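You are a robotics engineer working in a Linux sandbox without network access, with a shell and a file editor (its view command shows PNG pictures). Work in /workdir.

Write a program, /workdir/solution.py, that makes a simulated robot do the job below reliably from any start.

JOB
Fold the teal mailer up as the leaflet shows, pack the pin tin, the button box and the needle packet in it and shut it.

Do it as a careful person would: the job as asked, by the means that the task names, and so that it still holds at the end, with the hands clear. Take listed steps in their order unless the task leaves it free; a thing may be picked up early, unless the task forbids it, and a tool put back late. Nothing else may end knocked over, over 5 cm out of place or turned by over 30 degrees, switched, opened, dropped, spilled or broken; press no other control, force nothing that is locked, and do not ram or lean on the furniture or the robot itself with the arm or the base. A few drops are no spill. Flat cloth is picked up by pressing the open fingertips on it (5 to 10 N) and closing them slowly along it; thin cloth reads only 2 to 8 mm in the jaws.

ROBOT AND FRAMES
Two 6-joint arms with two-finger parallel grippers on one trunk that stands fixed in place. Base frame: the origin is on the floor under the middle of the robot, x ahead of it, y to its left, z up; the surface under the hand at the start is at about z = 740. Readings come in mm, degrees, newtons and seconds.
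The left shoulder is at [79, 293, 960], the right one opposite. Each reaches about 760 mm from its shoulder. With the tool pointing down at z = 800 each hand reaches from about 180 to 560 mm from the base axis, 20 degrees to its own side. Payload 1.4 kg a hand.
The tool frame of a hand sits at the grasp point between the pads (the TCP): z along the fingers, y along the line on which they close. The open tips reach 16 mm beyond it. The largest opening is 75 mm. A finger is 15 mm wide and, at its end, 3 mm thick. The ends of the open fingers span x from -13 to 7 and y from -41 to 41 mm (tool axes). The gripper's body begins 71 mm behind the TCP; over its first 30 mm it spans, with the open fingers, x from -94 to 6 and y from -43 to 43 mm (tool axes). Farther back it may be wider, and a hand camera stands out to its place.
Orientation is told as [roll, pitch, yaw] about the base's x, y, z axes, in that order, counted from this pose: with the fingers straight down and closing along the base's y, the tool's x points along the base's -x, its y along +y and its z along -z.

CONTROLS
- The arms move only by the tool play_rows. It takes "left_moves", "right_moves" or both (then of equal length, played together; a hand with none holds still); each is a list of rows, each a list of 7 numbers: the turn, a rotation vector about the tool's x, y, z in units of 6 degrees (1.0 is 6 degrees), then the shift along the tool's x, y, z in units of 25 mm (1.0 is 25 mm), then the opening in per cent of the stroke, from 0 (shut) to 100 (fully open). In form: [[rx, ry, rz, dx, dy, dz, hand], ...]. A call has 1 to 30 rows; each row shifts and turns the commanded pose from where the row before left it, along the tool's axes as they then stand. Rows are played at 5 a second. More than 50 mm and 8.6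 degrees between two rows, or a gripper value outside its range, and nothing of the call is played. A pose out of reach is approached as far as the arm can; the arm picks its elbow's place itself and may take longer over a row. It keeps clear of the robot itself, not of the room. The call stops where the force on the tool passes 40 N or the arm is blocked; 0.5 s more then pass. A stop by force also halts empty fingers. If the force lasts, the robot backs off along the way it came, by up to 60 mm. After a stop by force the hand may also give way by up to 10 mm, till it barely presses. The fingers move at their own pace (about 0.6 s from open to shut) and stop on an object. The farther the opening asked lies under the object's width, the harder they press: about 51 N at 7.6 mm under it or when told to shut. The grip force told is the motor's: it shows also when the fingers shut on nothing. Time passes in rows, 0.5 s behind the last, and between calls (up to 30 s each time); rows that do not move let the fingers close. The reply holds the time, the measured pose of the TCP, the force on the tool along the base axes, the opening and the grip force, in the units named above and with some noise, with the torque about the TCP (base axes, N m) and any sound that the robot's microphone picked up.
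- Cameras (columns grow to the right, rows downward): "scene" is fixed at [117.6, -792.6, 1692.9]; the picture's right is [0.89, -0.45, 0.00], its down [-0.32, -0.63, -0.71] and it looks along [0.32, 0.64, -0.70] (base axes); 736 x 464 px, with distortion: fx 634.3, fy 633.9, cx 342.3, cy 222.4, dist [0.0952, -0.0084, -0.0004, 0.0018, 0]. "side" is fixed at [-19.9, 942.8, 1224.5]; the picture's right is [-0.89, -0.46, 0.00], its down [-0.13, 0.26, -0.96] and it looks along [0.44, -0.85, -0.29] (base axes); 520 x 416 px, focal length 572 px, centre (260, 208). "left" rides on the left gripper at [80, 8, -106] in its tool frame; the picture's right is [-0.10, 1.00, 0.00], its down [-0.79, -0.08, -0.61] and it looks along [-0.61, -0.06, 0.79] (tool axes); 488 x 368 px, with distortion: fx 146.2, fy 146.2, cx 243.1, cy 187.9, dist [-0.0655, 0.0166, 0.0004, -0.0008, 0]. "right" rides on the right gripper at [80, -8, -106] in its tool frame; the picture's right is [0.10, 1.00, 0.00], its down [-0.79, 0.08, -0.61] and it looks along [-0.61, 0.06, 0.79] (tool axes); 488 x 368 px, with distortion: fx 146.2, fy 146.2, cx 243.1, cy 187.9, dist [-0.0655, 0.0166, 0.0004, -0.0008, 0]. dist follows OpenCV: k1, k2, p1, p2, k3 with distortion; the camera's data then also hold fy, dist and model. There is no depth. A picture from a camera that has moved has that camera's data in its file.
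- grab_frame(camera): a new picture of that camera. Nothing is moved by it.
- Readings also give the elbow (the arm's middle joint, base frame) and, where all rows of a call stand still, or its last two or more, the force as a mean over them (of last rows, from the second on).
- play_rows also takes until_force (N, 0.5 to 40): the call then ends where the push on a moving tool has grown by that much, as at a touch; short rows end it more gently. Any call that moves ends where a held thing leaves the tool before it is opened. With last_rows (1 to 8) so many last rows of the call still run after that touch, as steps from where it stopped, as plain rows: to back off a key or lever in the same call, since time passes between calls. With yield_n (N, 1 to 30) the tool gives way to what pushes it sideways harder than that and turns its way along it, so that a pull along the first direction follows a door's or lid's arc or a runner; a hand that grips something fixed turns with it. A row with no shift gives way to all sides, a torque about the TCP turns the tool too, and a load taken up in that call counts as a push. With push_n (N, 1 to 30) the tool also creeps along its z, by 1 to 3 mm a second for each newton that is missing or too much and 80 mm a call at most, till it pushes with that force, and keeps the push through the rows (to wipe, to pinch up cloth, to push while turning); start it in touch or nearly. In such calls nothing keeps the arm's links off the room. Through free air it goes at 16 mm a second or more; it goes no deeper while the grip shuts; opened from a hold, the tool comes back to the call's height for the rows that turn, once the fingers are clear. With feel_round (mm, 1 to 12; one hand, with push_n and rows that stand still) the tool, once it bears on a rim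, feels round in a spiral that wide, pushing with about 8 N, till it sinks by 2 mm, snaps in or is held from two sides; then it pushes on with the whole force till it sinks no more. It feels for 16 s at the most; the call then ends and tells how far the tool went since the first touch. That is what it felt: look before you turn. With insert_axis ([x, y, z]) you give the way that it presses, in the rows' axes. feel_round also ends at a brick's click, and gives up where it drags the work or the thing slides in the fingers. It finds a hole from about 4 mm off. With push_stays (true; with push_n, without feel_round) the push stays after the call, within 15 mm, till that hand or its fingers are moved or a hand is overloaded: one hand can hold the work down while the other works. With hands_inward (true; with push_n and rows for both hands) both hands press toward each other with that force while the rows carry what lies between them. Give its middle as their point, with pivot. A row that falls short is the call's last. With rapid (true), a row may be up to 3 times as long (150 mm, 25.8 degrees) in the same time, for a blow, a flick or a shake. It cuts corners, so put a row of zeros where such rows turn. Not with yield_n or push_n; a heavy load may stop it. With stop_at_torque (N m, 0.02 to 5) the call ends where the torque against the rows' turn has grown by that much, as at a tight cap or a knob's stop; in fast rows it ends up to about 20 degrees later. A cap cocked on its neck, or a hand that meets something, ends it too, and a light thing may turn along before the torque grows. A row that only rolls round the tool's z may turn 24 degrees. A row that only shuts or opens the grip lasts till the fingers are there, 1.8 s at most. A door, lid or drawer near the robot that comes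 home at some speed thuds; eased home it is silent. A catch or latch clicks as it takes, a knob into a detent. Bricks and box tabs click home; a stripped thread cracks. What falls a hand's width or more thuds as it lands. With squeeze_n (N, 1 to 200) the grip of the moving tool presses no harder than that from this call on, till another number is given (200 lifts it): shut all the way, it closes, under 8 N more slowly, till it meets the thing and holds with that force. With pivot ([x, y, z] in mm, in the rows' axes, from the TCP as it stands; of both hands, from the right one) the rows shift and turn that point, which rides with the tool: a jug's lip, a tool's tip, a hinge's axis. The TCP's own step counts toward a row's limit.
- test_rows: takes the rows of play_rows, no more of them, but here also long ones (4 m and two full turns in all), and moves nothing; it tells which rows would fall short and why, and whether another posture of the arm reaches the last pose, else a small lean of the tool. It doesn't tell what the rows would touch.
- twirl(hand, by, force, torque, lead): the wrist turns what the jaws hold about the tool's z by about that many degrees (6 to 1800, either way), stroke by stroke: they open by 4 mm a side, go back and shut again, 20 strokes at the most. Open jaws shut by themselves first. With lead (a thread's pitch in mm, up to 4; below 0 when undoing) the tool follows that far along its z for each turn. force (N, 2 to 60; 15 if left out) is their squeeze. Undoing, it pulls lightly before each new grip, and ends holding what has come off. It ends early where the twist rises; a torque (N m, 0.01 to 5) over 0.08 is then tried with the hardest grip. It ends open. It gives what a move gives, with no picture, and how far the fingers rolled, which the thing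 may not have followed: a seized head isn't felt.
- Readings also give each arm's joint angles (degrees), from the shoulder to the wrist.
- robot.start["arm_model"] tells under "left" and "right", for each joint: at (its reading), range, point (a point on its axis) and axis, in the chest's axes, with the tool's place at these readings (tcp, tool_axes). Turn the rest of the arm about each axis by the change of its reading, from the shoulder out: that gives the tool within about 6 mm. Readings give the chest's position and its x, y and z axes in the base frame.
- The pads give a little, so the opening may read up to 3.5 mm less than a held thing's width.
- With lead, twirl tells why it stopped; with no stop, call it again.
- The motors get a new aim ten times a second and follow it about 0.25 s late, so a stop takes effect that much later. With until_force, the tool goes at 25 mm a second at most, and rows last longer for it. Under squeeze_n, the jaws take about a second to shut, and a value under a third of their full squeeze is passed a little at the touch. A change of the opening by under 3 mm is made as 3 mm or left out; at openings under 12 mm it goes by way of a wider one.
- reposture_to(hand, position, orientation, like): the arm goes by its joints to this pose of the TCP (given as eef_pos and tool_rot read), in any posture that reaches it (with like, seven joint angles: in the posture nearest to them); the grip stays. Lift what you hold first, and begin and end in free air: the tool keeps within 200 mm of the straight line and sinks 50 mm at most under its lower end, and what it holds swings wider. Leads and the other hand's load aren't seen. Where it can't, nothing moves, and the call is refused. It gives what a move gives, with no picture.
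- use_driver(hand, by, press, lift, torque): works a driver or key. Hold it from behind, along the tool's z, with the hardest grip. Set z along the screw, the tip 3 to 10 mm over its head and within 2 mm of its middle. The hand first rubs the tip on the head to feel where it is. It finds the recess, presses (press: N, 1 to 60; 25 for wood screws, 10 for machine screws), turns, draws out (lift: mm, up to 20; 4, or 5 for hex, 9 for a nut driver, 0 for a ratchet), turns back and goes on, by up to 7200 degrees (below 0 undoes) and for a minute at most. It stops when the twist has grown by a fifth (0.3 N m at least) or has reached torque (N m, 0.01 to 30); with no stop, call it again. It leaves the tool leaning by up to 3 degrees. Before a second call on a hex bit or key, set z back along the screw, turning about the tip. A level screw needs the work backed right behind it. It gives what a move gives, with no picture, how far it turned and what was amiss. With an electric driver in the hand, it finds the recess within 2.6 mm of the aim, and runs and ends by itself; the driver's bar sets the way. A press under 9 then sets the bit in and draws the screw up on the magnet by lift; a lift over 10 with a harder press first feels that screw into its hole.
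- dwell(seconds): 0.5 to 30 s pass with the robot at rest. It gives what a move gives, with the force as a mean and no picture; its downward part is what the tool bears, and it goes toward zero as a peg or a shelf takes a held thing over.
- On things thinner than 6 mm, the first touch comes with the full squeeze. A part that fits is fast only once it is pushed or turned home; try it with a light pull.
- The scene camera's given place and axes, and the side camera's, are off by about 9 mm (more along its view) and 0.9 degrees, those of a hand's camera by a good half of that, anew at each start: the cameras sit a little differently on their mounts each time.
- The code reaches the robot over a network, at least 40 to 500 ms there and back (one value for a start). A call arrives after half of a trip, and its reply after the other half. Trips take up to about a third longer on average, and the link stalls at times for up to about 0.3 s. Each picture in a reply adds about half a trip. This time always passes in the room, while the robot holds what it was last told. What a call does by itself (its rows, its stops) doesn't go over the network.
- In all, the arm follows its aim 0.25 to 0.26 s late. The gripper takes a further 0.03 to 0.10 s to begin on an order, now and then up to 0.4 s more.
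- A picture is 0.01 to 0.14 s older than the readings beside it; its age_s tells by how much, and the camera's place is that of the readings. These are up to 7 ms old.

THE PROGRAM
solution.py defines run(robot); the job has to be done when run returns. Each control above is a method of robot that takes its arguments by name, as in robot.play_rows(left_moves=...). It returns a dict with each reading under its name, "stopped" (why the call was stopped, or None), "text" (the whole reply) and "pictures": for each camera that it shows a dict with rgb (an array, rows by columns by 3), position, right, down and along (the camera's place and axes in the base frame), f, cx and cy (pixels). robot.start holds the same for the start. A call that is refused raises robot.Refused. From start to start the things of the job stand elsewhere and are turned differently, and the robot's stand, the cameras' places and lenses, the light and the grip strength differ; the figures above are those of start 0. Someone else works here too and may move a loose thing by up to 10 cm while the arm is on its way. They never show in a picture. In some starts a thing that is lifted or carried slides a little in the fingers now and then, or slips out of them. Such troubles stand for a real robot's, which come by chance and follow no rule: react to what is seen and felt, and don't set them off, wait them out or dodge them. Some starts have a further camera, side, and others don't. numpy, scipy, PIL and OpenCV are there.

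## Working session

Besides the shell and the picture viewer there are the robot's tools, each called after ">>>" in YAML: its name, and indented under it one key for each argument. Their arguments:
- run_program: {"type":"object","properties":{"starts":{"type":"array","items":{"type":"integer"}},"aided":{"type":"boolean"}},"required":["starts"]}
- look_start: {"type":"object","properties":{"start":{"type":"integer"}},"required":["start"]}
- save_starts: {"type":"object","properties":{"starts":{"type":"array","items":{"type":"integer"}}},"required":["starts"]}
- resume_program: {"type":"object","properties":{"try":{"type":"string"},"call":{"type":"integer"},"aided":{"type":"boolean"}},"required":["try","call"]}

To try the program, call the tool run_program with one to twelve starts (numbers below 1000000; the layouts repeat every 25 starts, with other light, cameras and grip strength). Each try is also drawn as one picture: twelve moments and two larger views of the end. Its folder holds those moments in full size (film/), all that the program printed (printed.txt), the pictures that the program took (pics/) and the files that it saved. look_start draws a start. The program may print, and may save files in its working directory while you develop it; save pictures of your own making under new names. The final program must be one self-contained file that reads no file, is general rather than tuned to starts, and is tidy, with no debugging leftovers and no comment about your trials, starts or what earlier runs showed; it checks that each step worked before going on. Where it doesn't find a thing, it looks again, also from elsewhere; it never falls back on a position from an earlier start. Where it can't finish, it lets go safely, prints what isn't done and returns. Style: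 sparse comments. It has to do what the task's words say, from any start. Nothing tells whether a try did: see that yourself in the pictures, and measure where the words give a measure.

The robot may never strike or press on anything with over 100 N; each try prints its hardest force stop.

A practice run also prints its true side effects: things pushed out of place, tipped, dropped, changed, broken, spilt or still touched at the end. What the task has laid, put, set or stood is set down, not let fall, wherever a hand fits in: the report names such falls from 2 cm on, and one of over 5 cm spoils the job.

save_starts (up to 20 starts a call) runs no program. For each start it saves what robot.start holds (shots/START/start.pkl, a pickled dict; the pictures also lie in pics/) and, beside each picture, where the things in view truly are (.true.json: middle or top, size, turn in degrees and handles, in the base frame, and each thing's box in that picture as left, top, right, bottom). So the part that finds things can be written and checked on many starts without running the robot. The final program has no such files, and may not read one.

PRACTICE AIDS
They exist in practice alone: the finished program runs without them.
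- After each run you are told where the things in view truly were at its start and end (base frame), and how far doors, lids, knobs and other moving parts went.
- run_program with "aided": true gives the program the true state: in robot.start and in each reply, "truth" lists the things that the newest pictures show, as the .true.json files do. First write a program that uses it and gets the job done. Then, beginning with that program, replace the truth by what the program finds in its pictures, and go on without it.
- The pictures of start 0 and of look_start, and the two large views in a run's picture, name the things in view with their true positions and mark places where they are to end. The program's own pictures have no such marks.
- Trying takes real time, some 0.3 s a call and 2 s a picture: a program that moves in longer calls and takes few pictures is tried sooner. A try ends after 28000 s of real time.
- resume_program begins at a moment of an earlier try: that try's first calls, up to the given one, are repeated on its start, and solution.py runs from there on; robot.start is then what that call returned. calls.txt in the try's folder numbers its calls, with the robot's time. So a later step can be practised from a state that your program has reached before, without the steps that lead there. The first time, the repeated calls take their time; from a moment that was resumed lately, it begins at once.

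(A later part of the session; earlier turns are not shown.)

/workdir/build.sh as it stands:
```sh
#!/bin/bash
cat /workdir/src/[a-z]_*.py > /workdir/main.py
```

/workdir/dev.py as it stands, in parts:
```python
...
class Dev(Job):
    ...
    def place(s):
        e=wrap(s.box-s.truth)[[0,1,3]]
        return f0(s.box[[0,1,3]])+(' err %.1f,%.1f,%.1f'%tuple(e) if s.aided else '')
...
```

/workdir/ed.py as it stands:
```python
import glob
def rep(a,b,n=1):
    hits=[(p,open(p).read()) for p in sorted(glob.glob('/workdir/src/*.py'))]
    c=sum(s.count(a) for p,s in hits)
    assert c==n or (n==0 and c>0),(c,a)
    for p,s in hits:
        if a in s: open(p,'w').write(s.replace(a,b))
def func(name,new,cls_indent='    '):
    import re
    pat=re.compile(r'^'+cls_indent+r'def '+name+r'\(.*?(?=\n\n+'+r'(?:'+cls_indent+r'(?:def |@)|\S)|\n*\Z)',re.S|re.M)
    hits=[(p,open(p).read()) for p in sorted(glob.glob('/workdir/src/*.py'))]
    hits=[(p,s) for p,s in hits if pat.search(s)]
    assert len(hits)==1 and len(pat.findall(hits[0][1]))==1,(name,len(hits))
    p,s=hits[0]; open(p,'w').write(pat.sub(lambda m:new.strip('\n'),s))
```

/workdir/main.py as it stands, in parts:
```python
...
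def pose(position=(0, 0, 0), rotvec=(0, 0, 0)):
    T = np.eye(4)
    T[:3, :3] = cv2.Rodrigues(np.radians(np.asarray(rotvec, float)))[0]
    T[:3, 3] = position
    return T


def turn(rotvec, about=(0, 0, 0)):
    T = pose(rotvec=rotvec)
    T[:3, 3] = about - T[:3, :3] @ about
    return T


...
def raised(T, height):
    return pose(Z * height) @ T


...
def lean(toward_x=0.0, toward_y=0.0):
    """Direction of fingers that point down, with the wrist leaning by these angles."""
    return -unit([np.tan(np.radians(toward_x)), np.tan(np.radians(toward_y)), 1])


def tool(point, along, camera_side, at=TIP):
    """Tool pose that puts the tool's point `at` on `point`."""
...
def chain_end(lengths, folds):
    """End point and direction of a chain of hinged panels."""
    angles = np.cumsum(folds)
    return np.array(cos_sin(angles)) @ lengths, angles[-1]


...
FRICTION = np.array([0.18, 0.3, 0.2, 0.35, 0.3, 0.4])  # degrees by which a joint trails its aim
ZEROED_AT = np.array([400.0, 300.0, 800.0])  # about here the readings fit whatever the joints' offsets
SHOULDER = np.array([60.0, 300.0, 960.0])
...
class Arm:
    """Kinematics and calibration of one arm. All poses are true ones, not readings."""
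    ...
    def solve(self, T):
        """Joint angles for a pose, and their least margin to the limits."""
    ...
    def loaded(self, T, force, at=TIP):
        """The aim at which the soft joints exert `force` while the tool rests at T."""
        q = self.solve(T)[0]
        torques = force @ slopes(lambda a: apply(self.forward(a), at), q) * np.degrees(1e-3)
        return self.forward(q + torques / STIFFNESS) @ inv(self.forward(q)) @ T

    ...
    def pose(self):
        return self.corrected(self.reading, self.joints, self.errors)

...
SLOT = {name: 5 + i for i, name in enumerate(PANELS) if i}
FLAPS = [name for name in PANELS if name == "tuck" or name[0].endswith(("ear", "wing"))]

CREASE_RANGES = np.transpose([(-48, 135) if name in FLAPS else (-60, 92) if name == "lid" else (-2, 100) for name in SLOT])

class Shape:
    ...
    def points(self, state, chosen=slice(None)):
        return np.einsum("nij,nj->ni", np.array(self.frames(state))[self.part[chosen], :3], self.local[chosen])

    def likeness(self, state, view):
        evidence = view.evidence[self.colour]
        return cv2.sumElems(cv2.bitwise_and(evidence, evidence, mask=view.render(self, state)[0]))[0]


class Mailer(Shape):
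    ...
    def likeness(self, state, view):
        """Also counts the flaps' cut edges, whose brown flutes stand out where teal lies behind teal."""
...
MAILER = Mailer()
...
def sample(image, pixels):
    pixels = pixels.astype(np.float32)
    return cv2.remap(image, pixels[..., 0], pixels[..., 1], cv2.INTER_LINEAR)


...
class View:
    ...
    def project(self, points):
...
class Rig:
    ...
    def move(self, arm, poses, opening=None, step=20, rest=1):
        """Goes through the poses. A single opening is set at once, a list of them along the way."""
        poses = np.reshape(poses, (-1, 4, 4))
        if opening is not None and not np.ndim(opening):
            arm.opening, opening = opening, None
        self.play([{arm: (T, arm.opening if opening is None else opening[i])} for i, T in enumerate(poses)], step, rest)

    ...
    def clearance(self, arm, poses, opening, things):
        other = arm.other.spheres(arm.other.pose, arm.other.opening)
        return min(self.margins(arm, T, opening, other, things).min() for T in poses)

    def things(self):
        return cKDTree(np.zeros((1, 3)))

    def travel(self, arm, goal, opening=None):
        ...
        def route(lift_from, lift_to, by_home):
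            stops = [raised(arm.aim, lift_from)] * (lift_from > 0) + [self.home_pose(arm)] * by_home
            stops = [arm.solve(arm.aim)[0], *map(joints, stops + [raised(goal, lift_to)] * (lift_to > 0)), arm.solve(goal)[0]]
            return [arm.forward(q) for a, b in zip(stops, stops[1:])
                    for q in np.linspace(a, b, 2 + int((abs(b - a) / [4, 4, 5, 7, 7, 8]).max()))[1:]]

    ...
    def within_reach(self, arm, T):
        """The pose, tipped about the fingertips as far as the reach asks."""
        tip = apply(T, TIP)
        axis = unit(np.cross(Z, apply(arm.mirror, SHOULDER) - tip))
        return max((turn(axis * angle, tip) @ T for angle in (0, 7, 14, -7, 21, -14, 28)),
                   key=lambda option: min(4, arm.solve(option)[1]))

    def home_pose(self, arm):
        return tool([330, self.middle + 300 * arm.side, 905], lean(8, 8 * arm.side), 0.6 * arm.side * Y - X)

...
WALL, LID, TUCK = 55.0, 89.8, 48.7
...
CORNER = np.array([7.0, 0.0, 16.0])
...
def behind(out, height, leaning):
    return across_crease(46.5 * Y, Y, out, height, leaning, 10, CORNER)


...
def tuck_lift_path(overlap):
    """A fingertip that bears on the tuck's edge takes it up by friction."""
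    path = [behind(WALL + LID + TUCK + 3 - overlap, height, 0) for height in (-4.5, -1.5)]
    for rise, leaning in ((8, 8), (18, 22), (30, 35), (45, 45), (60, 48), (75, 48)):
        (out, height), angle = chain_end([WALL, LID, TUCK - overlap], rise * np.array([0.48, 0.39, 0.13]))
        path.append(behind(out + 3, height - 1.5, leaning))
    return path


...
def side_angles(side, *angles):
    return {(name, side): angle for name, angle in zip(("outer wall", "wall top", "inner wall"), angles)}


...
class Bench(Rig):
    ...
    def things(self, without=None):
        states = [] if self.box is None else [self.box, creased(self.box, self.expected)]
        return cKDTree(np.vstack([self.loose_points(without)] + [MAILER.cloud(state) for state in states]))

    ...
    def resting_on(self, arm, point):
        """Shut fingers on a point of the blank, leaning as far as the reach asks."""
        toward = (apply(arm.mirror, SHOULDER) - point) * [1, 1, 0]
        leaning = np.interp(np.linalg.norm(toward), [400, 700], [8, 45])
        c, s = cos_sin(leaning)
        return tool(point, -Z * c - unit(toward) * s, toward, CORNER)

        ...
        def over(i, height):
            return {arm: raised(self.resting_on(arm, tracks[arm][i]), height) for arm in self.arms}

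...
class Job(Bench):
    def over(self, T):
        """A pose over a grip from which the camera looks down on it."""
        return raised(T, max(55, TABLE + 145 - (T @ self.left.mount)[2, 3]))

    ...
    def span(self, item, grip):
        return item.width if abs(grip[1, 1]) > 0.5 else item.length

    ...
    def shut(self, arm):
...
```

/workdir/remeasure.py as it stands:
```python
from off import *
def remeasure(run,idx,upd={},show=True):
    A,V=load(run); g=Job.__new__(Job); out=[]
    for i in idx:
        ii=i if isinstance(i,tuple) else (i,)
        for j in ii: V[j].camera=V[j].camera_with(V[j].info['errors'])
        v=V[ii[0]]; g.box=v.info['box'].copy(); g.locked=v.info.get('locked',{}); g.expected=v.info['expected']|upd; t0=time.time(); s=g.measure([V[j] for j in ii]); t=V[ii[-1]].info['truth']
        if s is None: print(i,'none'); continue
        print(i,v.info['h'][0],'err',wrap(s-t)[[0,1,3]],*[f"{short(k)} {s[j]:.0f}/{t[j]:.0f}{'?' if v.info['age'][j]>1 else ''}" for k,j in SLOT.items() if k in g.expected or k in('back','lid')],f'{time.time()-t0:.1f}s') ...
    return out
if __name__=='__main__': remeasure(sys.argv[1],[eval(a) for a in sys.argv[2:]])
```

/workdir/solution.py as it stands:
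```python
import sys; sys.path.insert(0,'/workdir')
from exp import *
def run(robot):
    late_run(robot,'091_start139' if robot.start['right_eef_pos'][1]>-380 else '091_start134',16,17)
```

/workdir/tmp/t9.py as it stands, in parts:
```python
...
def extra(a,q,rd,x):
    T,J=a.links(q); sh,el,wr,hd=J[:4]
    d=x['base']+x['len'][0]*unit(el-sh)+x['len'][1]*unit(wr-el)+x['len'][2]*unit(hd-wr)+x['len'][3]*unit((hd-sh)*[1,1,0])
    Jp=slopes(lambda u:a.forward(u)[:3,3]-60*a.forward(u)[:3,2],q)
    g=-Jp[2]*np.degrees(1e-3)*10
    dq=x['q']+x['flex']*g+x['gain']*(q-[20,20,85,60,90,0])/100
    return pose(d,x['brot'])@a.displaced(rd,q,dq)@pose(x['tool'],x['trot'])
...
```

>>> resume_program:
  try: "091_start139"
  call: 501
  aided: true

```text
start 139: the program ran to its end; ended at 1287 s after 33 calls; force stops 0; side effects: none; picture: runs/093_start139/film.png
truly, at the start (base frame, mm): teal mailer middle [503.0, -93.0, 741.0], turned 42.0 degrees; pin tin middle [673.0, 245.0, 748.0], turned 175.0 degrees; teal mailer inside top [500.0, -90.0, 743.0], turned 42.0 degrees; button box middle [468.0, 155.0, 748.0], turned 175.0 degrees; needle packet middle [606.0, 157.0, 748.0], turned -99.0 degrees; teal mailer tuck flap middle [360.0, 68.0, 741.0], turned to -0.0 degrees (shut 90.0, open 0.0); teal mailer left back ear middle [384.0, -102.0, 741.0], turned to 0.0 degrees (shut 90.0, open 0.0); teal mailer left lid wing middle [341.0, -41.0, 741.0], turned to 0.0 degrees (shut 90.0, open 0.0); teal mailer right lid wing middle [470.0, 75.0, 741.0], turned to 0.0 degrees (shut 90.0, open 0.0); teal mailer left inner wall middle [378.0, -203.0, 741.0], turned to -0.0 degrees (shut 90.0, open 0.0); teal mailer left wall top middle [401.0,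 -184.0, 741.0], turned to -0.0 degrees (shut 90.0, open 0.0); teal mailer lid middle [405.0, 17.0, 741.0], turned to -0.0 degrees (shut 90.0, open 0.0); teal mailer left outer wall middle [424.0, -163.0, 741.0], turned to -0.0 degrees (shut 90.0, open 0.0); teal mailer back wall middle [453.0, -37.0, 741.0], turned to -0.0 degrees (shut 90.0, open 0.0); teal mailer left front ear middle [480.0, -210.0, 741.0], turned to -0.0 degrees (shut 90.0, open 0.0); teal mailer right back ear middle [525.0, 25.0, 741.0], turned to 0.0 degrees (shut 90.0, open 0.0)
truly, at the end (base frame, mm): teal mailer middle [377.0, 11.0, 741.0], turned 99.0 degrees; pin tin middle [402.0, -16.0, 751.0], turned 100.0 degrees; teal mailer inside top [373.0, 10.0, 743.0], turned 99.0 degrees; button box middle [395.0, 38.0, 751.0], turned 99.0 degrees; needle packet middle [351.0, 8.0, 751.0], turned -85.0 degrees; teal mailer front wall middle [423.0, 19.0, 769.0], turned to 89.9 degrees (shut 90.0, open 0.0); teal mailer right wall top middle [364.0, 85.0, 796.0], turned to 92.9 degrees (shut 90.0, open 0.0); teal mailer right inner wall middle [365.0, 81.0, 769.0], turned to 86.3 degrees (shut 90.0, open 0.0); teal mailer left wall top middle [389.0, -63.0, 796.0], turned to 92.3 degrees (shut 90.0, open 0.0); teal mailer right outer wall middle [364.0, 88.0, 769.0], turned to 89.5 degrees (shut 90.0, open 0.0); teal mailer left inner wall middle [388.0, -59.0, 770.0], turned to 87.0 degrees (shut 90.0, open 0.0); teal mailer lid middle [298.0, -2.0, 827.0], turned to -45.8 degrees (shut 90.0, open 0.0); teal mailer back wall middle [331.0, 3.0, 769.0], turned to 89.4 degrees (shut 90.0, open 0.0); teal mailer left outer wall middle [390.0, -67.0, 769.0], turned to 89.5 degrees (shut 90.0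, open 0.0); teal mailer right lid wing middle [284.0, 83.0, 827.0], turned to -1.5 degrees (shut 90.0, open 0.0); teal mailer left back ear middle [363.0, -68.0, 768.0], turned to 89.4 degrees (shut 90.0, open 0.0)
truly, parts that move: teal mailer tuck flap turns from 90 (shut) to 0 (open) degrees: -0 at the start, -0 to 0.4 on the way, 0.3 at the end; teal mailer left back ear turns from 90 (shut) to 0 (open) degrees: 0 at the start, 0 to 89.4 on the way, 89.4 at the end; teal mailer left lid wing turns from 90 (shut) to 0 (open) degrees: 0 at the start, 0 to 0.1 on the way, 0.1 at the end; teal mailer right lid wing turns from 90 (shut) to 0 (open) degrees: 0 at the start, -4.7 to 0 on the way, -1.5 at the end; teal mailer left inner wall turns from 90 (shut) to 0 (open) degrees: -0 at the start, -0 to 87 on the way, 87 at the end; teal mailer left wall top turns from 90 (shut) to 0 (open) degrees: -0 at the start, -0 to 92.3 on the way, 92.3 at the end; teal mailer lid turns from 90 (shut) to 0 (open) degrees: -0 at the start, -51.2 to -0 on the way, -45.8 at the end; teal mailer left outer wall turns from 90 (shut) to 0 (open) degrees: -0 at the start, -0 to 89.5 on the way, 89.5 at the end
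```

```bash
cd /workdir; cut -c1-200 runs/093_start139/log.txt
```

```text
[16] pack the needle packet t=1211 call=407 F3
  look l #0 380,11,95 err 0.0,-0.7,0.5 mv 1
  inside nee False ? / 138,50,12 y35 t90
  tip over nee 316,144,-50 (318.0, 145.0, 753.0, -50.0, 90)
  locate nee 336,161,-50 err -1.1,1.0,0 z748 tilt180 in box 153,30,6
  pick nee 337,159,-50 err 0.9,0.1,1 z748 tilt180 w 24.8
  inside nee True -1,27 / 1,26,10 y-4 t180
[17] fold the right wing t=1286 call=440 F3
cut at 1286.5 440
```

>>> resume_program:
  try: "091_start134"
  call: 499
  aided: true

```text
start 134: the program ran to its end; ended at 1256 s after 33 calls; force stops 0; side effects: none; picture: runs/094_start134/film.png
truly, at the start (base frame, mm): teal mailer middle [365.0, -244.0, 741.0], turned 118.0 degrees; pin tin middle [501.0, 20.0, 748.0], turned -77.0 degrees; teal mailer inside top [361.0, -246.0, 743.0], turned 118.0 degrees; button box middle [406.0, -28.0, 748.0], turned 75.0 degrees; needle packet middle [312.0, 29.0, 748.0], turned 97.0 degrees; teal mailer back wall middle [299.0, -278.0, 741.0], turned to -0.0 degrees (shut 90.0, open 0.0); teal mailer right back ear middle [257.0, -193.0, 741.0], turned to 0.0 degrees (shut 90.0, open 0.0); teal mailer right outer wall middle [316.0, -150.0, 741.0], turned to -0.0 degrees (shut 90.0, open 0.0); teal mailer front wall middle [430.0, -210.0, 741.0], turned to 0.0 degrees (shut 90.0, open 0.0); teal mailer right wall top middle [301.0, -123.0, 741.0], turned to -0.0 degrees (shut 90.0, open 0.0); teal mailer right front ear middle [385.0, -126.0, 741.0], turned to -0.0 degrees (shut 90.0, open 0.0); teal mailer lid middle [235.0, -312.0, 741.0], turned to -0.0 degrees (shut 90.0, open 0.0); teal mailer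 right lid wing middle [195.0, -235.0, 741.0], turned to 0.0 degrees (shut 90.0, open 0.0); teal mailer left back ear middle [345.0, -361.0, 741.0], turned to 0.0 degrees (shut 90.0, open 0.0); teal mailer right inner wall middle [287.0, -96.0, 741.0], turned to -0.0 degrees (shut 90.0, open 0.0); teal mailer left outer wall middle [414.0, -338.0, 741.0], turned to -0.0 degrees (shut 90.0, open 0.0)
truly, at the end (base frame, mm): teal mailer middle [369.0, -82.0, 741.0], turned 90.0 degrees; pin tin middle [387.0, -108.0, 751.0], turned -89.0 degrees; teal mailer inside top [365.0, -82.0, 743.0], turned 90.0 degrees; button box middle [388.0, -52.0, 751.0], turned 91.0 degrees; needle packet middle [342.0, -82.0, 751.0], turned -90.0 degrees; teal mailer lid middle [290.0, -82.0, 829.0], turned to -42.2 degrees (shut 90.0, open 0.0); teal mailer tuck flap middle [243.0, -82.0, 879.0], turned to -0.0 degrees (shut 90.0, open 0.0); teal mailer left lid wing middle [290.0, -168.0, 829.0], turned to -0.9 degrees (shut 90.0, open 0.0); teal mailer left wall top middle [369.0, -157.0, 796.0], turned to 93.0 degrees (shut 90.0, open 0.0); teal mailer back wall middle [322.0, -82.0, 769.0], turned to 89.0 degrees (shut 90.0, open 0.0); teal mailer right lid wing middle [290.0, 5.0, 829.0], turned to 0.1 degrees (shut 90.0, open 0.0); teal mailer left back ear middle [342.0, -157.0, 768.0], turned to 89.4 degrees (shut 90.0, open 0.0); teal mailer left inner wall middle [369.0, -153.0, 769.0], turned to 86.3 degrees (shut 90.0, open 0.0); teal mailer right wall top middle [369.0, -6.0, 796.0], turned to 93.1 degrees (shut 90.0, open 0.0); teal mailer left outer wall middle [369.0, -160.0, 769.0], turned to 89.5 degrees (shut 90.0, open 0.0); teal mailer left front ear middle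 [395.0, -157.0, 767.0], turned to 89.4 degrees (shut 90.0, open 0.0)
truly, parts that move: teal mailer back wall turns from 90 (shut) to 0 (open) degrees: -0 at the start, -0 to 155.8 on the way, 89 at the end; teal mailer right back ear turns from 90 (shut) to 0 (open) degrees: 0 at the start, -62.1 to 149.1 on the way, 89.4 at the end; teal mailer right outer wall turns from 90 (shut) to 0 (open) degrees: -0 at the start, -0 to 90.5 on the way, 89.5 at the end; teal mailer front wall turns from 90 (shut) to 0 (open) degrees: 0 at the start, 0 to 147.1 on the way, 89.9 at the end; teal mailer right wall top turns from 90 (shut) to 0 (open) degrees: -0 at the start, -0 to 98.9 on the way, 93.1 at the end; teal mailer right front ear turns from 90 (shut) to 0 (open) degrees: -0 at the start, -29 to 153.6 on the way, 89.4 at the end; teal mailer lid turns from 90 (shut) to 0 (open) degrees: -0 at the start, -80.2 to 32 on the way, -42.2 at the end; teal mailer right lid wing turns from 90 (shut) to 0 (open) degrees: 0 at the start, 0 to 0.1 on the way, 0.1 at the end
```

```bash
cd /workdir; cut -c1-200 runs/094_start134/log.txt; ./trc 093_start139 407 441 | cut -c1-170; awk 'length>120{print FILENAME": "FNR": "length}' src/*.py
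```

```text
[16] pack the needle packet t=1179 call=396 F3
  look l #0 371,-85,90 err 0.7,-2.7,-0.1 mv 2
  inside nee False ? / 211,-141,12 y-89 t90
  tip over nee 512,128,1 (511.0, 129.0, 753.0, 1.0, 90)
  locate nee 516,105,5 err 1.9,3.1,1 z748 tilt0 in box 190,-145,6
  pick nee 517,103,5 err 3.0,-1.5,1 z748 tilt0 w 24.8
  inside nee True -0,26 / -0,27,10 y0 t0
[17] fold the right wing t=1256 call=429 F5
cut at 1255.6 429
408 travel:848 l 272,22,165 d1,-0,1 F-0,-1,0 w48.8
409 travel:848 l -0,6,221 d-6,1,-2 F2,1,-0 w48.8 r -325,82,163 d1,-2,-0 F1,1,-1 w0.0
411 travel:848 l 12,-63,107 d1,-3,1 F0,-0,1 w48.8 r -326,80,163 d1,-2,-0 F0,1,0 w0.0
413 travel:848 l 65,-92,96 d2,-1,1 F-0,0,0 w48.8
415 travel:848 l 172,-71,108 d1,1,-1 F0,-2,-0 w48.8
417 travel:848 l 211,50,116 d-1,-3,2 F0,-1,-0 w48.8
419 travel:848 l 129,74,62 d4,4,-2 F-1,1,0 w0.0
420 tip_over:1475 l 125,73,8 d0,2,-1 F0,-0,2 w0.0 lid=-51 wwin+=-5 box-0,1,3,1
421 tip_over:1477 l 141,43,66 d-1,-3,2 F0,-0,-2 w0.0 lid=-46 wwin+=-2
422 travel:848 l 125,-85,116 d2,-0,1 F1,2,-1 w0.0
424 travel:848 l 104,-29,78 d2,-3,1 F-1,2,1 w0.0
426 travel:848 l 153,29,60 d-0,-0,1 F-1,-1,-1 w44.0
428 lift:1505 l 152,29,24 d1,0,-2 F1,2,1 w44.0
429 lift:1507 l 151,30,2 d0,1,-2 F1,-0,0 w44.0
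430 lift:1508 l 151,31,2 d-0,2,-2 F1,1,3 w24.8
431 lift:1511 l 150,31,83 d-1,2,-1 F1,0,-2 w24.8
432 travel:848 l -4,19,87 d-3,0,-3 F-0,-1,0 w24.8
434 set_down:1523 l 1,22,34 d2,3,-2 F-0,-1,0 w24.8
435 set_down:1526 l -2,30,10 d-1,4,-1 F-0,0,1 w24.8
436 set_down:1527 l -2,30,10 d-1,4,-1 F0,0,1 w30.7 box-0,3,4,0
437 lay_in:1838 l -3,19,90 d-2,-0,0 F0,-0,-1 w30.7
438 travel:848 l 10,-47,118 d-6,20,-6 F-1,-2,0 w30.7
439 travel:848 l 14,-68,125 d-2,-1,1 F-0,-1,0 w30.7
src/c_shapes.py: 36: 123
src/c_shapes.py: 72: 122
src/c_shapes.py: 81: 121
src/c_shapes.py: 89: 121
src/c_shapes.py: 93: 131
src/c_shapes.py: 95: 121
src/c_shapes.py: 135: 123
src/d_vision.py: 36: 125
src/d_vision.py: 73: 126
src/d_vision.py: 84: 122
src/d_vision.py: 255: 123
src/e_rig.py: 125: 126
src/f_poses.py: 11: 124
src/g_bench.py: 184: 122
src/g_bench.py: 208: 129
src/g_bench.py: 211: 124
src/g_bench.py: 227: 121
src/g_bench.py: 304: 124
src/h_job.py: 18: 124
src/h_job.py: 43: 124
src/h_job.py: 344: 129
src/h_job.py: 608: 122
```

```bash
cd /workdir; awk 'length>120{print FILENAME":"FNR": "$0}' src/*.py; python -m pyflakes main.py 2>&1 | head; python - <<'E'
import re,ast
s=open('/workdir/main.py').read()
t=ast.parse(s)
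names=set()
for n in ast.walk(t):
    if isinstance(n,(ast.FunctionDef,ast.ClassDef)): names.add(n.name)
    if isinstance(n,ast.Name) and isinstance(n.ctx,ast.Store): names.add(n.id)
    if isinstance(n,ast.Attribute) and isinstance(n.ctx,ast.Store): names.add(n.attr)
    if isinstance(n,ast.arg): names.add(n.arg)
    if isinstance(n,ast.alias): names.add(n.asname or n.name)
print([n for n in names if len(re.findall(r'\b'+n+r'\b',s))<2])
for f in ast.walk(t):
    if isinstance(f,ast.FunctionDef):
        st={n.id for n in ast.walk(f) if isinstance(n,ast.Name) and isinstance(n.ctx,ast.Store)}|{a.arg for a in f.args.args}
        ld={n.id for n in ast.walk(f) if isinstance(n,ast.Name) and isinstance(n.ctx,ast.Load)}
        u=st-ld-{'_','self'}
        if u: print(f.name,u)
E
```

```text
src/c_shapes.py:36: CREASE_RANGES = np.transpose([(-48, 135) if name in FLAPS else (-60, 92) if name == "lid" else (-2, 100) for name in SLOT])
src/c_shapes.py:72:             corners = np.pad(outline[::int(np.sign(cv2.contourArea(outline.astype(np.float32), True)))], ((0, 0), (0, 1)))
src/c_shapes.py:81:         self.cut_middles = np.c_[self.local[self.cut, :2] + along[self.cut, :2] / 2, np.tile([0, 1], (len(self.cut), 1))]
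src/c_shapes.py:89:         sizes = (areas * (eye - points)).sum(1).clip(0) * view.lens["f"] ** 2 / np.linalg.norm(eye - points, axis=1) ** 3
src/c_shapes.py:93:         i, j = np.moveaxis((local[:, :-1] + share * rays + self.MAP_ORIGIN)[..., :2].clip(0, len(self.map) - 1).astype(int), -1, 0)
src/c_shapes.py:95:         return super().likeness(state, view) + 5 * (sizes * ~hidden) @ sample(view.flutes, view.project(points)[None])[0]
src/c_shapes.py:135:         edge = [[6.3, side * (width / 2 + out), z] for out, z in ((0, 12.4), (1.5, 12.4), (6.3, -15), (15, -36), (0, -36))]
src/d_vision.py:36:         dark = (smooth[..., 0] < 0.42 * np.median(smooth[wood | (red == red.max())][:, 0])) & (red > -0.06) & (yellow > -0.1)
src/d_vision.py:73:         keep = framed & (length[:, 0] > 0.8) & (np.linalg.norm(shape.points(state, chosen) - self.camera[:3, 3], axis=1) > 95)
src/d_vision.py:84:         cover = np.einsum("nkcw,nkc->nkw", windows - windows[..., -1:], contrast) / ((contrast**2).sum(-1) + 1)[..., None]
src/d_vision.py:255:     spread = np.r_[2 * [0.5, 0.5, 0.5, 3, 2, 3, 4, 4, 7, 0.4, 0.4, 0.4, 2, 2, 2, 0.4, 0.4, 0.2], np.full(len(x) - 36, 1e4)]
src/e_rig.py:125:             stops = [arm.solve(arm.aim)[0], *map(joints, stops + [raised(goal, lift_to)] * (lift_to > 0)), arm.solve(goal)[0]]
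src/f_poses.py:11:     return tool(origin + outward * out + Z * height, -Z * c - outward * s, X, np.zeros(3)) @ turn(-Y * sideways) @ pose(-at)
src/g_bench.py:184:         return np.array([place[0] + min(ahead, max(0, 100 - points[:, 0].min(), self.near + 45 - place[0])), y, place[2]])
src/g_bench.py:208:                 hands = [[self.resting_on(arm, point) for arm, point in zip(self.arms, points)] for points in zip(*pair[:, ::4])]
src/g_bench.py:211:                 score = min(room, 25) + min(lever, 240) / 12 + 0.4 * np.min([T[2, 2] for both in hands for T in both]) * -50
src/g_bench.py:227:             return {arm: arm.loaded(T, 9 * (0.55 * ways[arm] - Z) + extra[arm], CORNER) for arm, T in over(i, 0).items()}
src/g_bench.py:304:         self.move(arm, [self.within_reach(arm, self.frame @ pose(shift) @ T) for shift in (30 * Z, [70 * arm.side, 0, 80])])
src/h_job.py:18:         return min(self.clearance(self.left, [hand, self.over(hand), raised(hand, 80)], self.span(item, grip) + 12, things),
src/h_job.py:43:             stroke = [top @ tool([0, way * y, z], lean(leaning, 0), X) for y, z in ((-24, 40), (-24, -15), (6, 0), (6, 40))]
src/h_job.py:344:         self.locked |= side_angles(side, 90, 92, 88) | {("front ear", side): 90, ("back ear", side): 90, "front": 89, "back": 89}
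src/h_job.py:608:         print("Not done: " + "; ".join(name for name, *_ in steps) if steps else "The mailer is folded, packed and shut.")
python3.13: No module named pyflakes
['run']
tuck_lift_path {'angle'}
```

```bash
cd /workdir; python - <<'E'
from ed import *
rep('''CREASE_RANGES = np.transpose([(-48, 135) if name in FLAPS else (-60, 92) if name == "lid" else (-2, 100) for name in SLOT])''',
'''CREASE_RANGES = np.transpose([(-48, 135) if name in FLAPS else (-60, 92) if name == "lid" else (-2, 100)
                              for name in SLOT])''')
rep('''endswith(("ear", "wing"))]

CREASE''','''endswith(("ear", "wing"))]
CREASE''')
rep('''            corners = np.pad(outline[::int(np.sign(cv2.contourArea(outline.astype(np.float32), True)))], ((0, 0), (0, 1)))
''','''            winding = int(np.sign(cv2.contourArea(outline.astype(np.float32), True)))
            corners = np.pad(outline[::winding], ((0, 0), (0, 1)))
''')
rep('''np.c_[self.local[self.cut, :2] + along[self.cut, :2] / 2, np.tile([0, 1], (len(self.cut), 1))]''',
'''(self.local + self.local[self.next])[self.cut] / 2 * [1, 1, 0, 1]''')
rep('''        sizes = (areas * (eye - points)).sum(1).clip(0) * view.lens["f"] ** 2 / np.linalg.norm(eye - points, axis=1) ** 3
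''','''        sights = eye - points
        sizes = (areas * sights).sum(1).clip(0) * view.lens["f"] ** 2 / np.linalg.norm(sights, axis=1) ** 3
''')
rep('''        i, j = np.moveaxis((local[:, :-1] + share * rays + self.MAP_ORIGIN)[..., :2].clip(0, len(self.map) - 1).astype(int), -1, 0)
''','''        crossings = (local[:, :-1] + share * rays + self.MAP_ORIGIN)[..., :2]
        i, j = np.moveaxis(crossings.clip(0, len(self.map) - 1).astype(int), -1, 0)
''')
rep('''        return super().likeness(state, view) + 5 * (sizes * ~hidden) @ sample(view.flutes, view.project(points)[None])[0]
''','''        flutes = sample(view.flutes, view.project(points)[None])[0]
        return super().likeness(state, view) + 5 * (sizes * ~hidden) @ flutes
''')
rep('''        edge = [[6.3, side * (width / 2 + out), z] for out, z in ((0, 12.4), (1.5, 12.4), (6.3, -15), (15, -36), (0, -36))]
''','''        edge = [[6.3, side * (width / 2 + out), z]
                for out, z in ((0, 12.4), (1.5, 12.4), (6.3, -15), (15, -36), (0, -36))]
''')
rep('''        dark = (smooth[..., 0] < 0.42 * np.median(smooth[wood | (red == red.max())][:, 0])) & (red > -0.06) & (yellow > -0.1)
''','''        brightness = np.median(smooth[wood | (red == red.max())][:, 0])
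        dark = (smooth[..., 0] < 0.42 * brightness) & (red > -0.06) & (yellow > -0.1)
''')
rep('''        keep = framed & (length[:, 0] > 0.8) & (np.linalg.norm(shape.points(state, chosen) - self.camera[:3, 3], axis=1) > 95)
''','''        distances = np.linalg.norm(shape.points(state, chosen) - self.camera[:3, 3], axis=1)
        keep = framed & (length[:, 0] > 0.8) & (distances > 95)
''')
rep('''        cover = np.einsum("nkcw,nkc->nkw", windows - windows[..., -1:], contrast) / ((contrast**2).sum(-1) + 1)[..., None]
''','''        cover = np.einsum("nkcw,nkc->nkw", windows - windows[..., -1:], contrast)
        cover /= (contrast**2).sum(-1, keepdims=True) + 1
''')
rep('''    spread = np.r_[2 * [0.5, 0.5, 0.5, 3, 2, 3, 4, 4, 7, 0.4, 0.4, 0.4, 2, 2, 2, 0.4, 0.4, 0.2], np.full(len(x) - 36, 1e4)]
''','''    spread = np.r_[ERROR_SPREAD, ERROR_SPREAD, np.full(len(x) - 36, 1e4)]
''')
rep('''ZEROED_AT = np.array''','''ERROR_SPREAD = np.array([0.5, 0.5, 0.5, 3, 2, 3, 4, 4, 7, 0.4, 0.4, 0.4, 2, 2, 2, 0.4, 0.4, 0.2])  # of Arm.errors
ZEROED_AT = np.array''')
rep('''            stops = [raised(arm.aim, lift_from)] * (lift_from > 0) + [self.home_pose(arm)] * by_home
            stops = [arm.solve(arm.aim)[0], *map(joints, stops + [raised(goal, lift_to)] * (lift_to > 0)), arm.solve(goal)[0]]
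''','''            stops = ([raised(arm.aim, lift_from)] * (lift_from > 0) + [self.home_pose(arm)] * by_home
                     + [raised(goal, lift_to)] * (lift_to > 0))
            stops = [arm.solve(arm.aim)[0], *map(joints, stops), arm.solve(goal)[0]]
''')
rep('''    return tool(origin + outward * out + Z * height, -Z * c - outward * s, X, np.zeros(3)) @ turn(-Y * sideways) @ pose(-at)
''','''    T = tool(origin + outward * out + Z * height, -Z * c - outward * s, X, np.zeros(3))
    return T @ turn(-Y * sideways) @ pose(-at)
''')
rep('''        return np.array([place[0] + min(ahead, max(0, 100 - points[:, 0].min(), self.near + 45 - place[0])), y, place[2]])
''','''        x = place[0] + min(ahead, max(0, 100 - points[:, 0].min(), self.near + 45 - place[0]))
        return np.array([x, y, place[2]])
''')
rep('''                hands = [[self.resting_on(arm, point) for arm, point in zip(self.arms, points)] for points in zip(*pair[:, ::4])]
''','''                hands = [list(map(self.resting_on, self.arms, points)) for points in zip(*pair[:, ::4])]
''')
rep('''min(lever, 240) / 12 + 0.4 * np.min([T[2, 2] for both in hands for T in both]) * -50''','''min(lever, 240) / 12 - 20 * np.array(hands)[..., 2, 2].min()''')
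rep('''            return {arm: arm.loaded(T, 9 * (0.55 * ways[arm] - Z) + extra[arm], CORNER) for arm, T in over(i, 0).items()}
''','''            return {arm: arm.loaded(T, 9 * (0.55 * ways[arm] - Z) + extra[arm], CORNER)
                    for arm, T in over(i, 0).items()}
''')
rep('''        self.move(arm, [self.within_reach(arm, self.frame @ pose(shift) @ T) for shift in (30 * Z, [70 * arm.side, 0, 80])])
''','''        self.move(arm, [self.within_reach(arm, self.frame @ pose(shift) @ T)
                        for shift in (30 * Z, [70 * arm.side, 0, 80])])
''')
rep('''        return min(self.clearance(self.left, [hand, self.over(hand), raised(hand, 80)], self.span(item, grip) + 12, things),
                   max(0, things.query(sight)[0].min() - 12))
''','''        room = self.clearance(self.left, [hand, self.over(hand), raised(hand, 80)], self.span(item, grip) + 12, things)
        return min(room, max(0, things.query(sight)[0].min() - 12))
''')
rep('''            stroke = [top @ tool([0, way * y, z], lean(leaning, 0), X) for y, z in ((-24, 40), (-24, -15), (6, 0), (6, 40))]
''','''            stroke = [top @ tool([0, way * y, z], lean(leaning, 0), X)
                      for y, z in ((-24, 40), (-24, -15), (6, 0), (6, 40))]
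''')
rep('''        self.locked |= side_angles(side, 90, 92, 88) | {("front ear", side): 90, ("back ear", side): 90, "front": 89, "back": 89}
''','''        self.locked |= side_angles(side, 90, 92, 88)
        self.locked |= {("front ear", side): 90, ("back ear", side): 90, "front": 89, "back": 89}
''')
rep('''        print("Not done: " + "; ".join(name for name, *_ in steps) if steps else "The mailer is folded, packed and shut.")
''','''        if steps:
            print("Not done: " + "; ".join(name for name, *_ in steps) + ".")
        else:
            print("The mailer is folded, packed and shut.")
''')
rep('''        (out, height), angle = chain_end([WALL, LID, TUCK - overlap], rise''','''        (out, height), _ = chain_end([WALL, LID, TUCK - overlap], rise''')
E
cp main.py tmp/old_main.py; ./build.sh; awk 'length>120{print FILENAME":"FNR": "$0}' src/*.py
cat > tmp/cmp.py <<'E'
import sys; sys.path[:0]=['/workdir','/workdir/tmp']
import main as a, old_main as b, numpy as np
print(np.abs(a.MAILER.cut_middles-b.MAILER.cut_middles).max(), np.abs(a.MAILER.local-b.MAILER.local).max(), np.abs(a.behind(10,20,30)-b.behind(10,20,30)).max())
E
python tmp/cmp.py; python remeasure.py 091_start139 20 25 30 35 40; ./dra 3 12 | tail -n 12 | cut -c1-200
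```

```text
0.0 0.0 0.0
20 r err [ 0.3  0.6 -0.1] back 1/-0 lid -1/0 0.3s
25 r err [-1.1 -0.9  0.2] back -0/0 lid 0/-0? 0.6s
30 r err [ 0.8 -0.7 -0.6] back 81/82 lid -40/-41 0.1s
35 l err [-1.9 -1.5 -0.1] back 74/76 lid -39/-41? bear+ 93/91 0.9s
40 l err [-3.2 -0.8 -0.5] back 89/89 lid -46/-41 0.1s
3: put the pin tin aside Traceback (most recent call last): AttributeError: 'Block' object has no attribute 'state' 
12: put the pin tin aside Traceback (most recent call last): AttributeError: 'Block' object has no attribute 'state' 
```

```bash
cd /workdir; cat dra dryrun.py | head -80
```

```text
#!/bin/bash
cd /workdir; ./build.sh; printf "%s\n" "$@" | OMP_NUM_THREADS=1 xargs -P2 -I{} sh -c 'python3 dryrun.py {} > tmp/dry_{}.txt 2>&1'
for n in "$@"; do echo -n "$n: "; grep -E "(far|reel|plat|hous|other|joint|~things)=-|Error|Trace|Setback|total|items at" tmp/dry_$n.txt | cut -c1-260 | sed 's/  */ /g' | tr '\n' ' '; echo; done
import sys,os,time,traceback; sys.path.insert(0,'/workdir'); os.chdir('/workdir/tmp')
from fake import *
from dev import *
import main
LAY={20:(250,130),24:(150,230),0:(300,230),1:(200,230),3:(350,180),5:(200,180),8:(350,330),14:(300,280),19:(250,180),21:(150,230)}
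LAY|={2:(300,230),4:(300,280),6:(150,230),7:(300,230),9:(200,180),10:(250,230),11:(300,180),12:(150,280),13:(200,230),15:(250,180),16:(300,280),17:(300,280),18:(250,230),22:(300,180),23:(250,230)}
NAMES='far reel plat hous table other things joint'.split()
class Dry(Dev):
    def survey(s):
        for a in s.arms: s.travel(a,s.home_pose(a),75)
        s.box=s.truth.copy(); s.box[6:]=0; s.near,s.left_end=LAY[s.n]; s.far=np.full(GRID.shape[1],s.near+(330. if s.n==8 else 400.)); s.right_end=s.left_end-725+24
        if s.n==8: s.far[GRID[0,:,1]>200]=760
        s.middle=min(s.left_end-300,0)
        for it in s.items:
            t=[v for k,v in s.titems.items() if it.name in k][0]; it.state=np.array([t[0],t[1],748,t[3],0,0.]); it.true=it.state.copy()
    def look(s,arm,like=None,**k):
        if s.seen_by is arm: return
        h=[a.hold for a in s.arms]; Job.look(s,arm,like); s.looks+=1; s.left.hold,s.right.hold=h
    def measure(s,views): return creased(s.box,s.expected|({'back':74} if any(k[0]=='back ear' and v>60 for k,v in s.expected.items()) else {}))
    def picture(s,arm): return None
    def sight_blank(s,v): return True
    def find_blank_again(s,arm):
        Job.find_blank_again(s,arm); print('    blank at',f0(s.box[[0,1,3]]))
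    def check_grip(s,arm): pass
    def check_hold(s,*a): pass
    def press_side(s,arm): s.clicks+=1; super().press_side(arm)
    def locate(s,item): return Job.locate(s,item)
    def carry(s,arm,place): print('    carry',arm.name,f0(s.box[[0,1,3]]),'->',f0(place)); super().carry(arm,place)
    def travel(s,arm,goal,opening=None):
        s.free=True; super().travel(arm,goal,opening); s.free=False
    def look_inside(s,item):
        st=np.r_[np.add(item.place,(9,0)),9.5,0,0,0]; print('    room',np.round([s.clearance(s.left,[s.frame@packing_pose(item,*st[:2],y)],item.width+8,s.things()) for y in(0,10,25)])); return True,st
    def register(s,v): return s.frame
    def lay_in(s,item,grip): s.cur=item; Job.lay_in(s,item,grip)
main.find_item=lambda item,views,t,h=0:item.state.copy()
def go(n):
    R=Fake(n); g=Dry(R); g.n=n; g.index=0; g.looks=0; g.free=False; low={}; cache={}; where={}
    def watch(hs):
        for h in hs:
            a=g.arms[h=='right']; o=a.other
            key=(None if g.box is None else g.box.tobytes(),str(g.expected),str([i.state for i in g.items]))
            if cache.get('k')!=key: cache.update(k=key,t=g.things(),l=cKDTree(g.loose_points()))
            m=g.margins(a,R.T[h],R.w[h],o.spheres(R.T[o.name],R.w[o.name]),cache['t'] if g.free else cache['l'])
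            for k,v in zip(NAMES,m):
                k=h[0]+('~' if g.free else ':')+k
                if v<low.get(k,99):
                    low[k]=v
                    if v<0: where[k]=[f.name+str(f.lineno) for f in traceback.extract_stack() if f.filename.endswith('main.py') and f.name not in('play','move','work','jaws','move_both','approach')][-2:]+[f0(a.solve(R.T[h])[0])]
    R.watch=watch; print('== start',n)
    for name,step,*args in g.steps():
        if name.startswith('lay the'): print('    items at',[f0(i.state[[0,1,3]]) for i in g.items])
        low.clear(); t0=R.t; c0=time.time(); l0=g.looks
        try: step(*args)
        except Exception: print(name,traceback.format_exc()); return
        print(f'{name[:28]:28s} {R.t-t0:4.0f}s cpu{time.time()-c0:3.0f} looks{g.looks-l0}',' '.join(f'{k}={v:.0f}'+(str(where[k]).replace("'",'') if v<0 and k[2:]!='table' else '') for k,v in low.items() if v<10))
    print('total',R.t)
for n in map(int,sys.argv[1:]): go(n)
```

```bash
cd /workdir; sed -i 's/^main.find_item=.*/main.find_either_way=lambda item,view,t:(item,item.state.copy())/' dryrun.py; ./dra 3 12 | cut -c1-300; cp main.py solution.py; cp main.py good_095.py
```

```text
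3:  items at ['515,138,180', '440,138,0', '410,90,0'] total 1142.2000000000687 
12:  items at ['345,238,0', '420,238,180', '480,238,90'] total 1161.00000000007 
```

>>> run_program:
  starts: [165,166,167,168,169,172,173,174,175,177,179,181]

```text
start 165: the program ran to its end; ended at 1285 s after 519 calls; force stops 0; side effects: none; picture: runs/095_start165/film.png
truly, at the start (base frame, mm): teal mailer middle [461.0, -130.0, 741.0], turned 13.0 degrees; pin tin middle [376.0, 130.0, 748.0], turned -20.0 degrees; teal mailer inside top [460.0, -126.0, 743.0], turned 13.0 degrees; button box middle [630.0, 22.0, 748.0], turned -40.0 degrees; needle packet middle [526.0, 126.0, 748.0], turned -74.0 degrees; teal mailer left outer wall middle [358.0, -154.0, 741.0], turned to -0.0 degrees (shut 90.0, open 0.0); teal mailer left wall top middle [327.0, -161.0, 741.0], turned to -0.0 degrees (shut 90.0, open 0.0); teal mailer left front ear middle [385.0, -222.0, 741.0], turned to -0.0 degrees (shut 90.0, open 0.0); teal mailer left inner wall middle [298.0, -168.0, 741.0], turned to -0.0 degrees (shut 90.0, open 0.0); teal mailer left back ear middle [352.0, -81.0, 741.0], turned to 0.0 degrees (shut 90.0, open 0.0); teal mailer tuck flap middle [412.0, 79.0, 741.0], turned to -0.0 degrees (shut 90.0, open 0.0); teal mailer left lid wing middle [343.0, -7.0, 741.0], turned to 0.0 degrees (shut 90.0, open 0.0); teal mailer front wall middle [477.0, -202.0, 741.0], turned to 0.0 degrees (shut 90.0, open 0.0); teal mailer back wall middle [444.0, -58.0, 741.0], turned to -0.0 degrees (shut 90.0, open 0.0); teal mailer lid middle [427.0, 12.0, 741.0], turned to -0.0 degrees (shut 90.0, open 0.0); teal mailer right lid wing middle [512.0, 32.0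, 741.0], turned to 0.0 degrees (shut 90.0, open 0.0)
truly, at the end (base frame, mm): teal mailer middle [386.0, -57.0, 741.0], turned 107.0 degrees; pin tin middle [414.0, -80.0, 751.0], turned -73.0 degrees; teal mailer inside top [382.0, -58.0, 743.0], turned 107.0 degrees; button box middle [400.0, -25.0, 751.0], turned -73.0 degrees; needle packet middle [360.0, -60.0, 751.0], turned -73.0 degrees; ribbon reel middle [354.0, -545.0, 778.0], turned 0.0 degrees; ribbon reel middle [408.0, -545.0, 778.0], turned 0.0 degrees; teal mailer right wall top middle [364.0, 16.0, 796.0], turned to 93.3 degrees (shut 90.0, open 0.0); teal mailer right outer wall middle [363.0, 19.0, 769.0], turned to 89.5 degrees (shut 90.0, open 0.0); teal mailer right front ear middle [390.0, 23.0, 768.0], turned to 89.4 degrees (shut 90.0, open 0.0); ribbon reel middle [462.0, -545.0, 778.0], turned 0.0 degrees; teal mailer right inner wall middle [365.0, 12.0, 769.0], turned to 85.9 degrees (shut 90.0, open 0.0); teal mailer right lid wing middle [366.0, 6.0, 775.0], turned to 93.1 degrees (shut 90.0, open 0.0); teal mailer right back ear middle [340.0, 8.0, 767.0], turned to 89.4 degrees (shut 90.0, open 0.0); reel holder middle [462.0, -545.0, 747.0], turned 0.0 degrees; ribbon reel middle [516.0, -545.0, 778.0], turned 0.0 degrees
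truly, parts that move: teal mailer left outer wall turns from 90 (shut) to 0 (open) degrees: -0 at the start, -0.1 to 90.5 on the way, 89.5 at the end; teal mailer left wall top turns from 90 (shut) to 0 (open) degrees: -0 at the start, -0.1 to 99.3 on the way, 91.8 at the end; teal mailer left front ear turns from 90 (shut) to 0 (open) degrees: -0 at the start, -26.6 to 157.1 on the way, 89.4 at the end; teal mailer left inner wall turns from 90 (shut) to 0 (open) degrees: -0 at the start, -0 to 112.2 on the way, 87.4 at the end; teal mailer left back ear turns from 90 (shut) to 0 (open) degrees: 0 at the start, -40.1 to 146.1 on the way, 89.4 at the end; teal mailer tuck flap turns from 90 (shut) to 0 (open) degrees: -0 at the start, -18.2 to 141 on the way, 88.7 at the end; teal mailer left lid wing turns from 90 (shut) to 0 (open) degrees: 0 at the start, -0.4 to 158 on the way, 93.9 at the end; teal mailer front wall turns from 90 (shut) to 0 (open) degrees: 0 at the start, -0.1 to 145.8 on the way, 89.1 at the end
The mailer is folded, packed and shut.

start 166: the program ran to its end; ended at 1257 s after 516 calls; force stops 0; side effects: none; picture: runs/095_start166/film.png
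truly, at the start (base frame, mm): teal mailer middle [381.0, -85.0, 741.0], turned -96.0 degrees; pin tin middle [453.0, 193.0, 748.0], turned 127.0 degrees; teal mailer inside top [385.0, -85.0, 743.0], turned -96.0 degrees; button box middle [558.0, 167.0, 748.0], turned -42.0 degrees; needle packet middle [563.0, 77.0, 748.0], turned 71.0 degrees; teal mailer left inner wall middle [398.0, 81.0, 741.0], turned to -0.0 degrees (shut 90.0, open 0.0); teal mailer front wall middle [308.0, -77.0, 741.0], turned to -0.0 degrees (shut 90.0, open 0.0); teal mailer left wall top middle [395.0, 52.0, 741.0], turned to -0.0 degrees (shut 90.0, open 0.0); teal mailer left front ear middle [319.0, 17.0, 741.0], turned to -0.0 degrees (shut 90.0, open 0.0); teal mailer right front ear middle [299.0, -172.0, 741.0], turned to -0.0 degrees (shut 90.0, open 0.0); teal mailer left outer wall middle [392.0, 21.0, 741.0], turned to -0.0 degrees (shut 90.0, open 0.0); teal mailer right outer wall middle [370.0, -190.0, 741.0], turned to -0.0 degrees (shut 90.0, open 0.0); teal mailer right wall top middle [367.0, -221.0, 741.0], turned to -0.0 degrees (shut 90.0, open 0.0); teal mailer back wall middle [455.0, -92.0, 741.0], turned to -0.0 degrees (shut 90.0, open 0.0); teal mailer left back ear middle [463.0, 2.0, 741.0], turned to 0.0 degrees (shut 90.0, open 0.0); teal mailer right inner wall middle [364.0, -251.0, 741.0], turned to -0.0 degrees (shut 90.0, open 0.0)
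truly, at the end (base frame, mm): teal mailer middle [391.0, 17.0, 741.0], turned 106.0 degrees; pin tin middle [418.0, -4.0, 751.0], turned 106.0 degrees; teal mailer inside top [387.0, 16.0, 743.0], turned 106.0 degrees; button box middle [404.0, 53.0, 751.0], turned -76.0 degrees; needle packet middle [369.0, 10.0, 751.0], turned -74.0 degrees; ribbon reel middle [404.0, -445.0, 778.0], turned 0.0 degrees; ribbon reel middle [458.0, -445.0, 778.0], turned 0.0 degrees; teal mailer right wall top middle [370.0, 90.0, 796.0], turned to 91.7 degrees (shut 90.0, open 0.0); teal mailer right outer wall middle [370.0, 93.0, 769.0], turned to 89.5 degrees (shut 90.0, open 0.0); teal mailer right front ear middle [396.0, 97.0, 768.0], turned to 89.4 degrees (shut 90.0, open 0.0); teal mailer right inner wall middle [372.0, 86.0, 770.0], turned to 87.5 degrees (shut 90.0, open 0.0); teal mailer right lid wing middle [372.0, 80.0, 775.0], turned to 93.8 degrees (shut 90.0, open 0.0); teal mailer right back ear middle [346.0, 82.0, 767.0], turned to 89.4 degrees (shut 90.0, open 0.0); ribbon reel middle [512.0, -445.0, 778.0], turned 0.0 degrees; reel holder middle [512.0, -445.0, 747.0], turned 0.0 degrees; teal mailer left wall top middle [411.0, -55.0, 796.0], turned to 92.6 degrees (shut 90.0, open 0.0)
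truly, parts that move: teal mailer left inner wall turns from 90 (shut) to 0 (open) degrees: -0 at the start, -0 to 110.3 on the way, 86.6 at the end; teal mailer front wall turns from 90 (shut) to 0 (open) degrees: -0 at the start, -0 to 147.1 on the way, 89.1 at the end; teal mailer left wall top turns from 90 (shut) to 0 (open) degrees: -0 at the start, -0.1 to 98.8 on the way, 92.6 at the end; teal mailer left front ear turns from 90 (shut) to 0 (open) degrees: -0 at the start, -28.7 to 158.9 on the way, 89.4 at the end; teal mailer right front ear turns from 90 (shut) to 0 (open) degrees: -0 at the start, -28.7 to 153.2 on the way, 89.4 at the end; teal mailer left outer wall turns from 90 (shut) to 0 (open) degrees: -0 at the start, -0.1 to 90.5 on the way, 89.5 at the end; teal mailer right outer wall turns from 90 (shut) to 0 (open) degrees: -0 at the start, -0.3 to 90.5 on the way, 89.5 at the end; teal mailer right wall top turns from 90 (shut) to 0 (open) degrees: -0 at the start, -0 to 98 on the way, 91.7 at the end
The mailer is folded, packed and shut.

start 167: the program ran to its end; ended at 1215 s after 491 calls; force stops 0; side effects: none; picture: runs/095_start167/film.png
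truly, at the start (base frame, mm): teal mailer middle [420.0, -114.0, 741.0], turned -109.0 degrees; pin tin middle [425.0, 141.0, 748.0], turned 113.0 degrees; teal mailer inside top [424.0, -116.0, 743.0], turned -109.0 degrees; button box middle [654.0, 162.0, 748.0], turned -17.0 degrees; needle packet middle [516.0, 133.0, 748.0], turned -153.0 degrees; teal mailer front wall middle [351.0, -90.0, 741.0], turned to 0.0 degrees (shut 90.0, open 0.0); teal mailer right front ear middle [321.0, -180.0, 741.0], turned to -0.0 degrees (shut 90.0, open 0.0); teal mailer right outer wall middle [385.0, -214.0, 741.0], turned to -0.0 degrees (shut 90.0, open 0.0); teal mailer left front ear middle [383.0, -1.0, 741.0], turned to -0.0 degrees (shut 90.0, open 0.0); teal mailer right wall top middle [375.0, -243.0, 741.0], turned to -0.0 degrees (shut 90.0, open 0.0); teal mailer right inner wall middle [365.0, -272.0, 741.0], turned to -0.0 degrees (shut 90.0, open 0.0); teal mailer left outer wall middle [455.0, -14.0, 741.0], turned to -0.0 degrees (shut 90.0, open 0.0); teal mailer back wall middle [490.0, -139.0, 741.0], turned to -0.0 degrees (shut 90.0, open 0.0); teal mailer right back ear middle [457.0, -228.0, 741.0], turned to 0.0 degrees (shut 90.0, open 0.0); teal mailer left wall top middle [466.0, 15.0, 741.0], turned to -0.0 degrees (shut 90.0, open 0.0); teal mailer left back ear middle [520.0, -49.0, 741.0], turned to 0.0 degrees (shut 90.0, open 0.0)
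truly, at the end (base frame, mm): teal mailer middle [385.0, 17.0, 741.0], turned 106.0 degrees; pin tin middle [412.0, -6.0, 751.0], turned 105.0 degrees; teal mailer inside top [381.0, 15.0, 743.0], turned 106.0 degrees; button box middle [398.0, 51.0, 751.0], turned -73.0 degrees; needle packet middle [363.0, 6.0, 751.0], turned 106.0 degrees; ribbon reel middle [404.0, -445.0, 778.0], turned 0.0 degrees; ribbon reel middle [458.0, -445.0, 778.0], turned 0.0 degrees; teal mailer right wall top middle [365.0, 89.0, 796.0], turned to 92.1 degrees (shut 90.0, open 0.0); teal mailer right outer wall middle [364.0, 92.0, 769.0], turned to 89.5 degrees (shut 90.0, open 0.0); teal mailer right front ear middle [390.0, 96.0, 768.0], turned to 89.4 degrees (shut 90.0, open 0.0); teal mailer right inner wall middle [366.0, 85.0, 770.0], turned to 87.2 degrees (shut 90.0, open 0.0); teal mailer right lid wing middle [366.0, 80.0, 775.0], turned to 93.3 degrees (shut 90.0, open 0.0); teal mailer right back ear middle [340.0, 82.0, 767.0], turned to 89.4 degrees (shut 90.0, open 0.0); ribbon reel middle [512.0, -445.0, 778.0], turned 0.0 degrees; reel holder middle [512.0, -445.0, 747.0], turned 0.0 degrees; ribbon reel middle [566.0, -445.0, 778.0], turned 0.0 degrees
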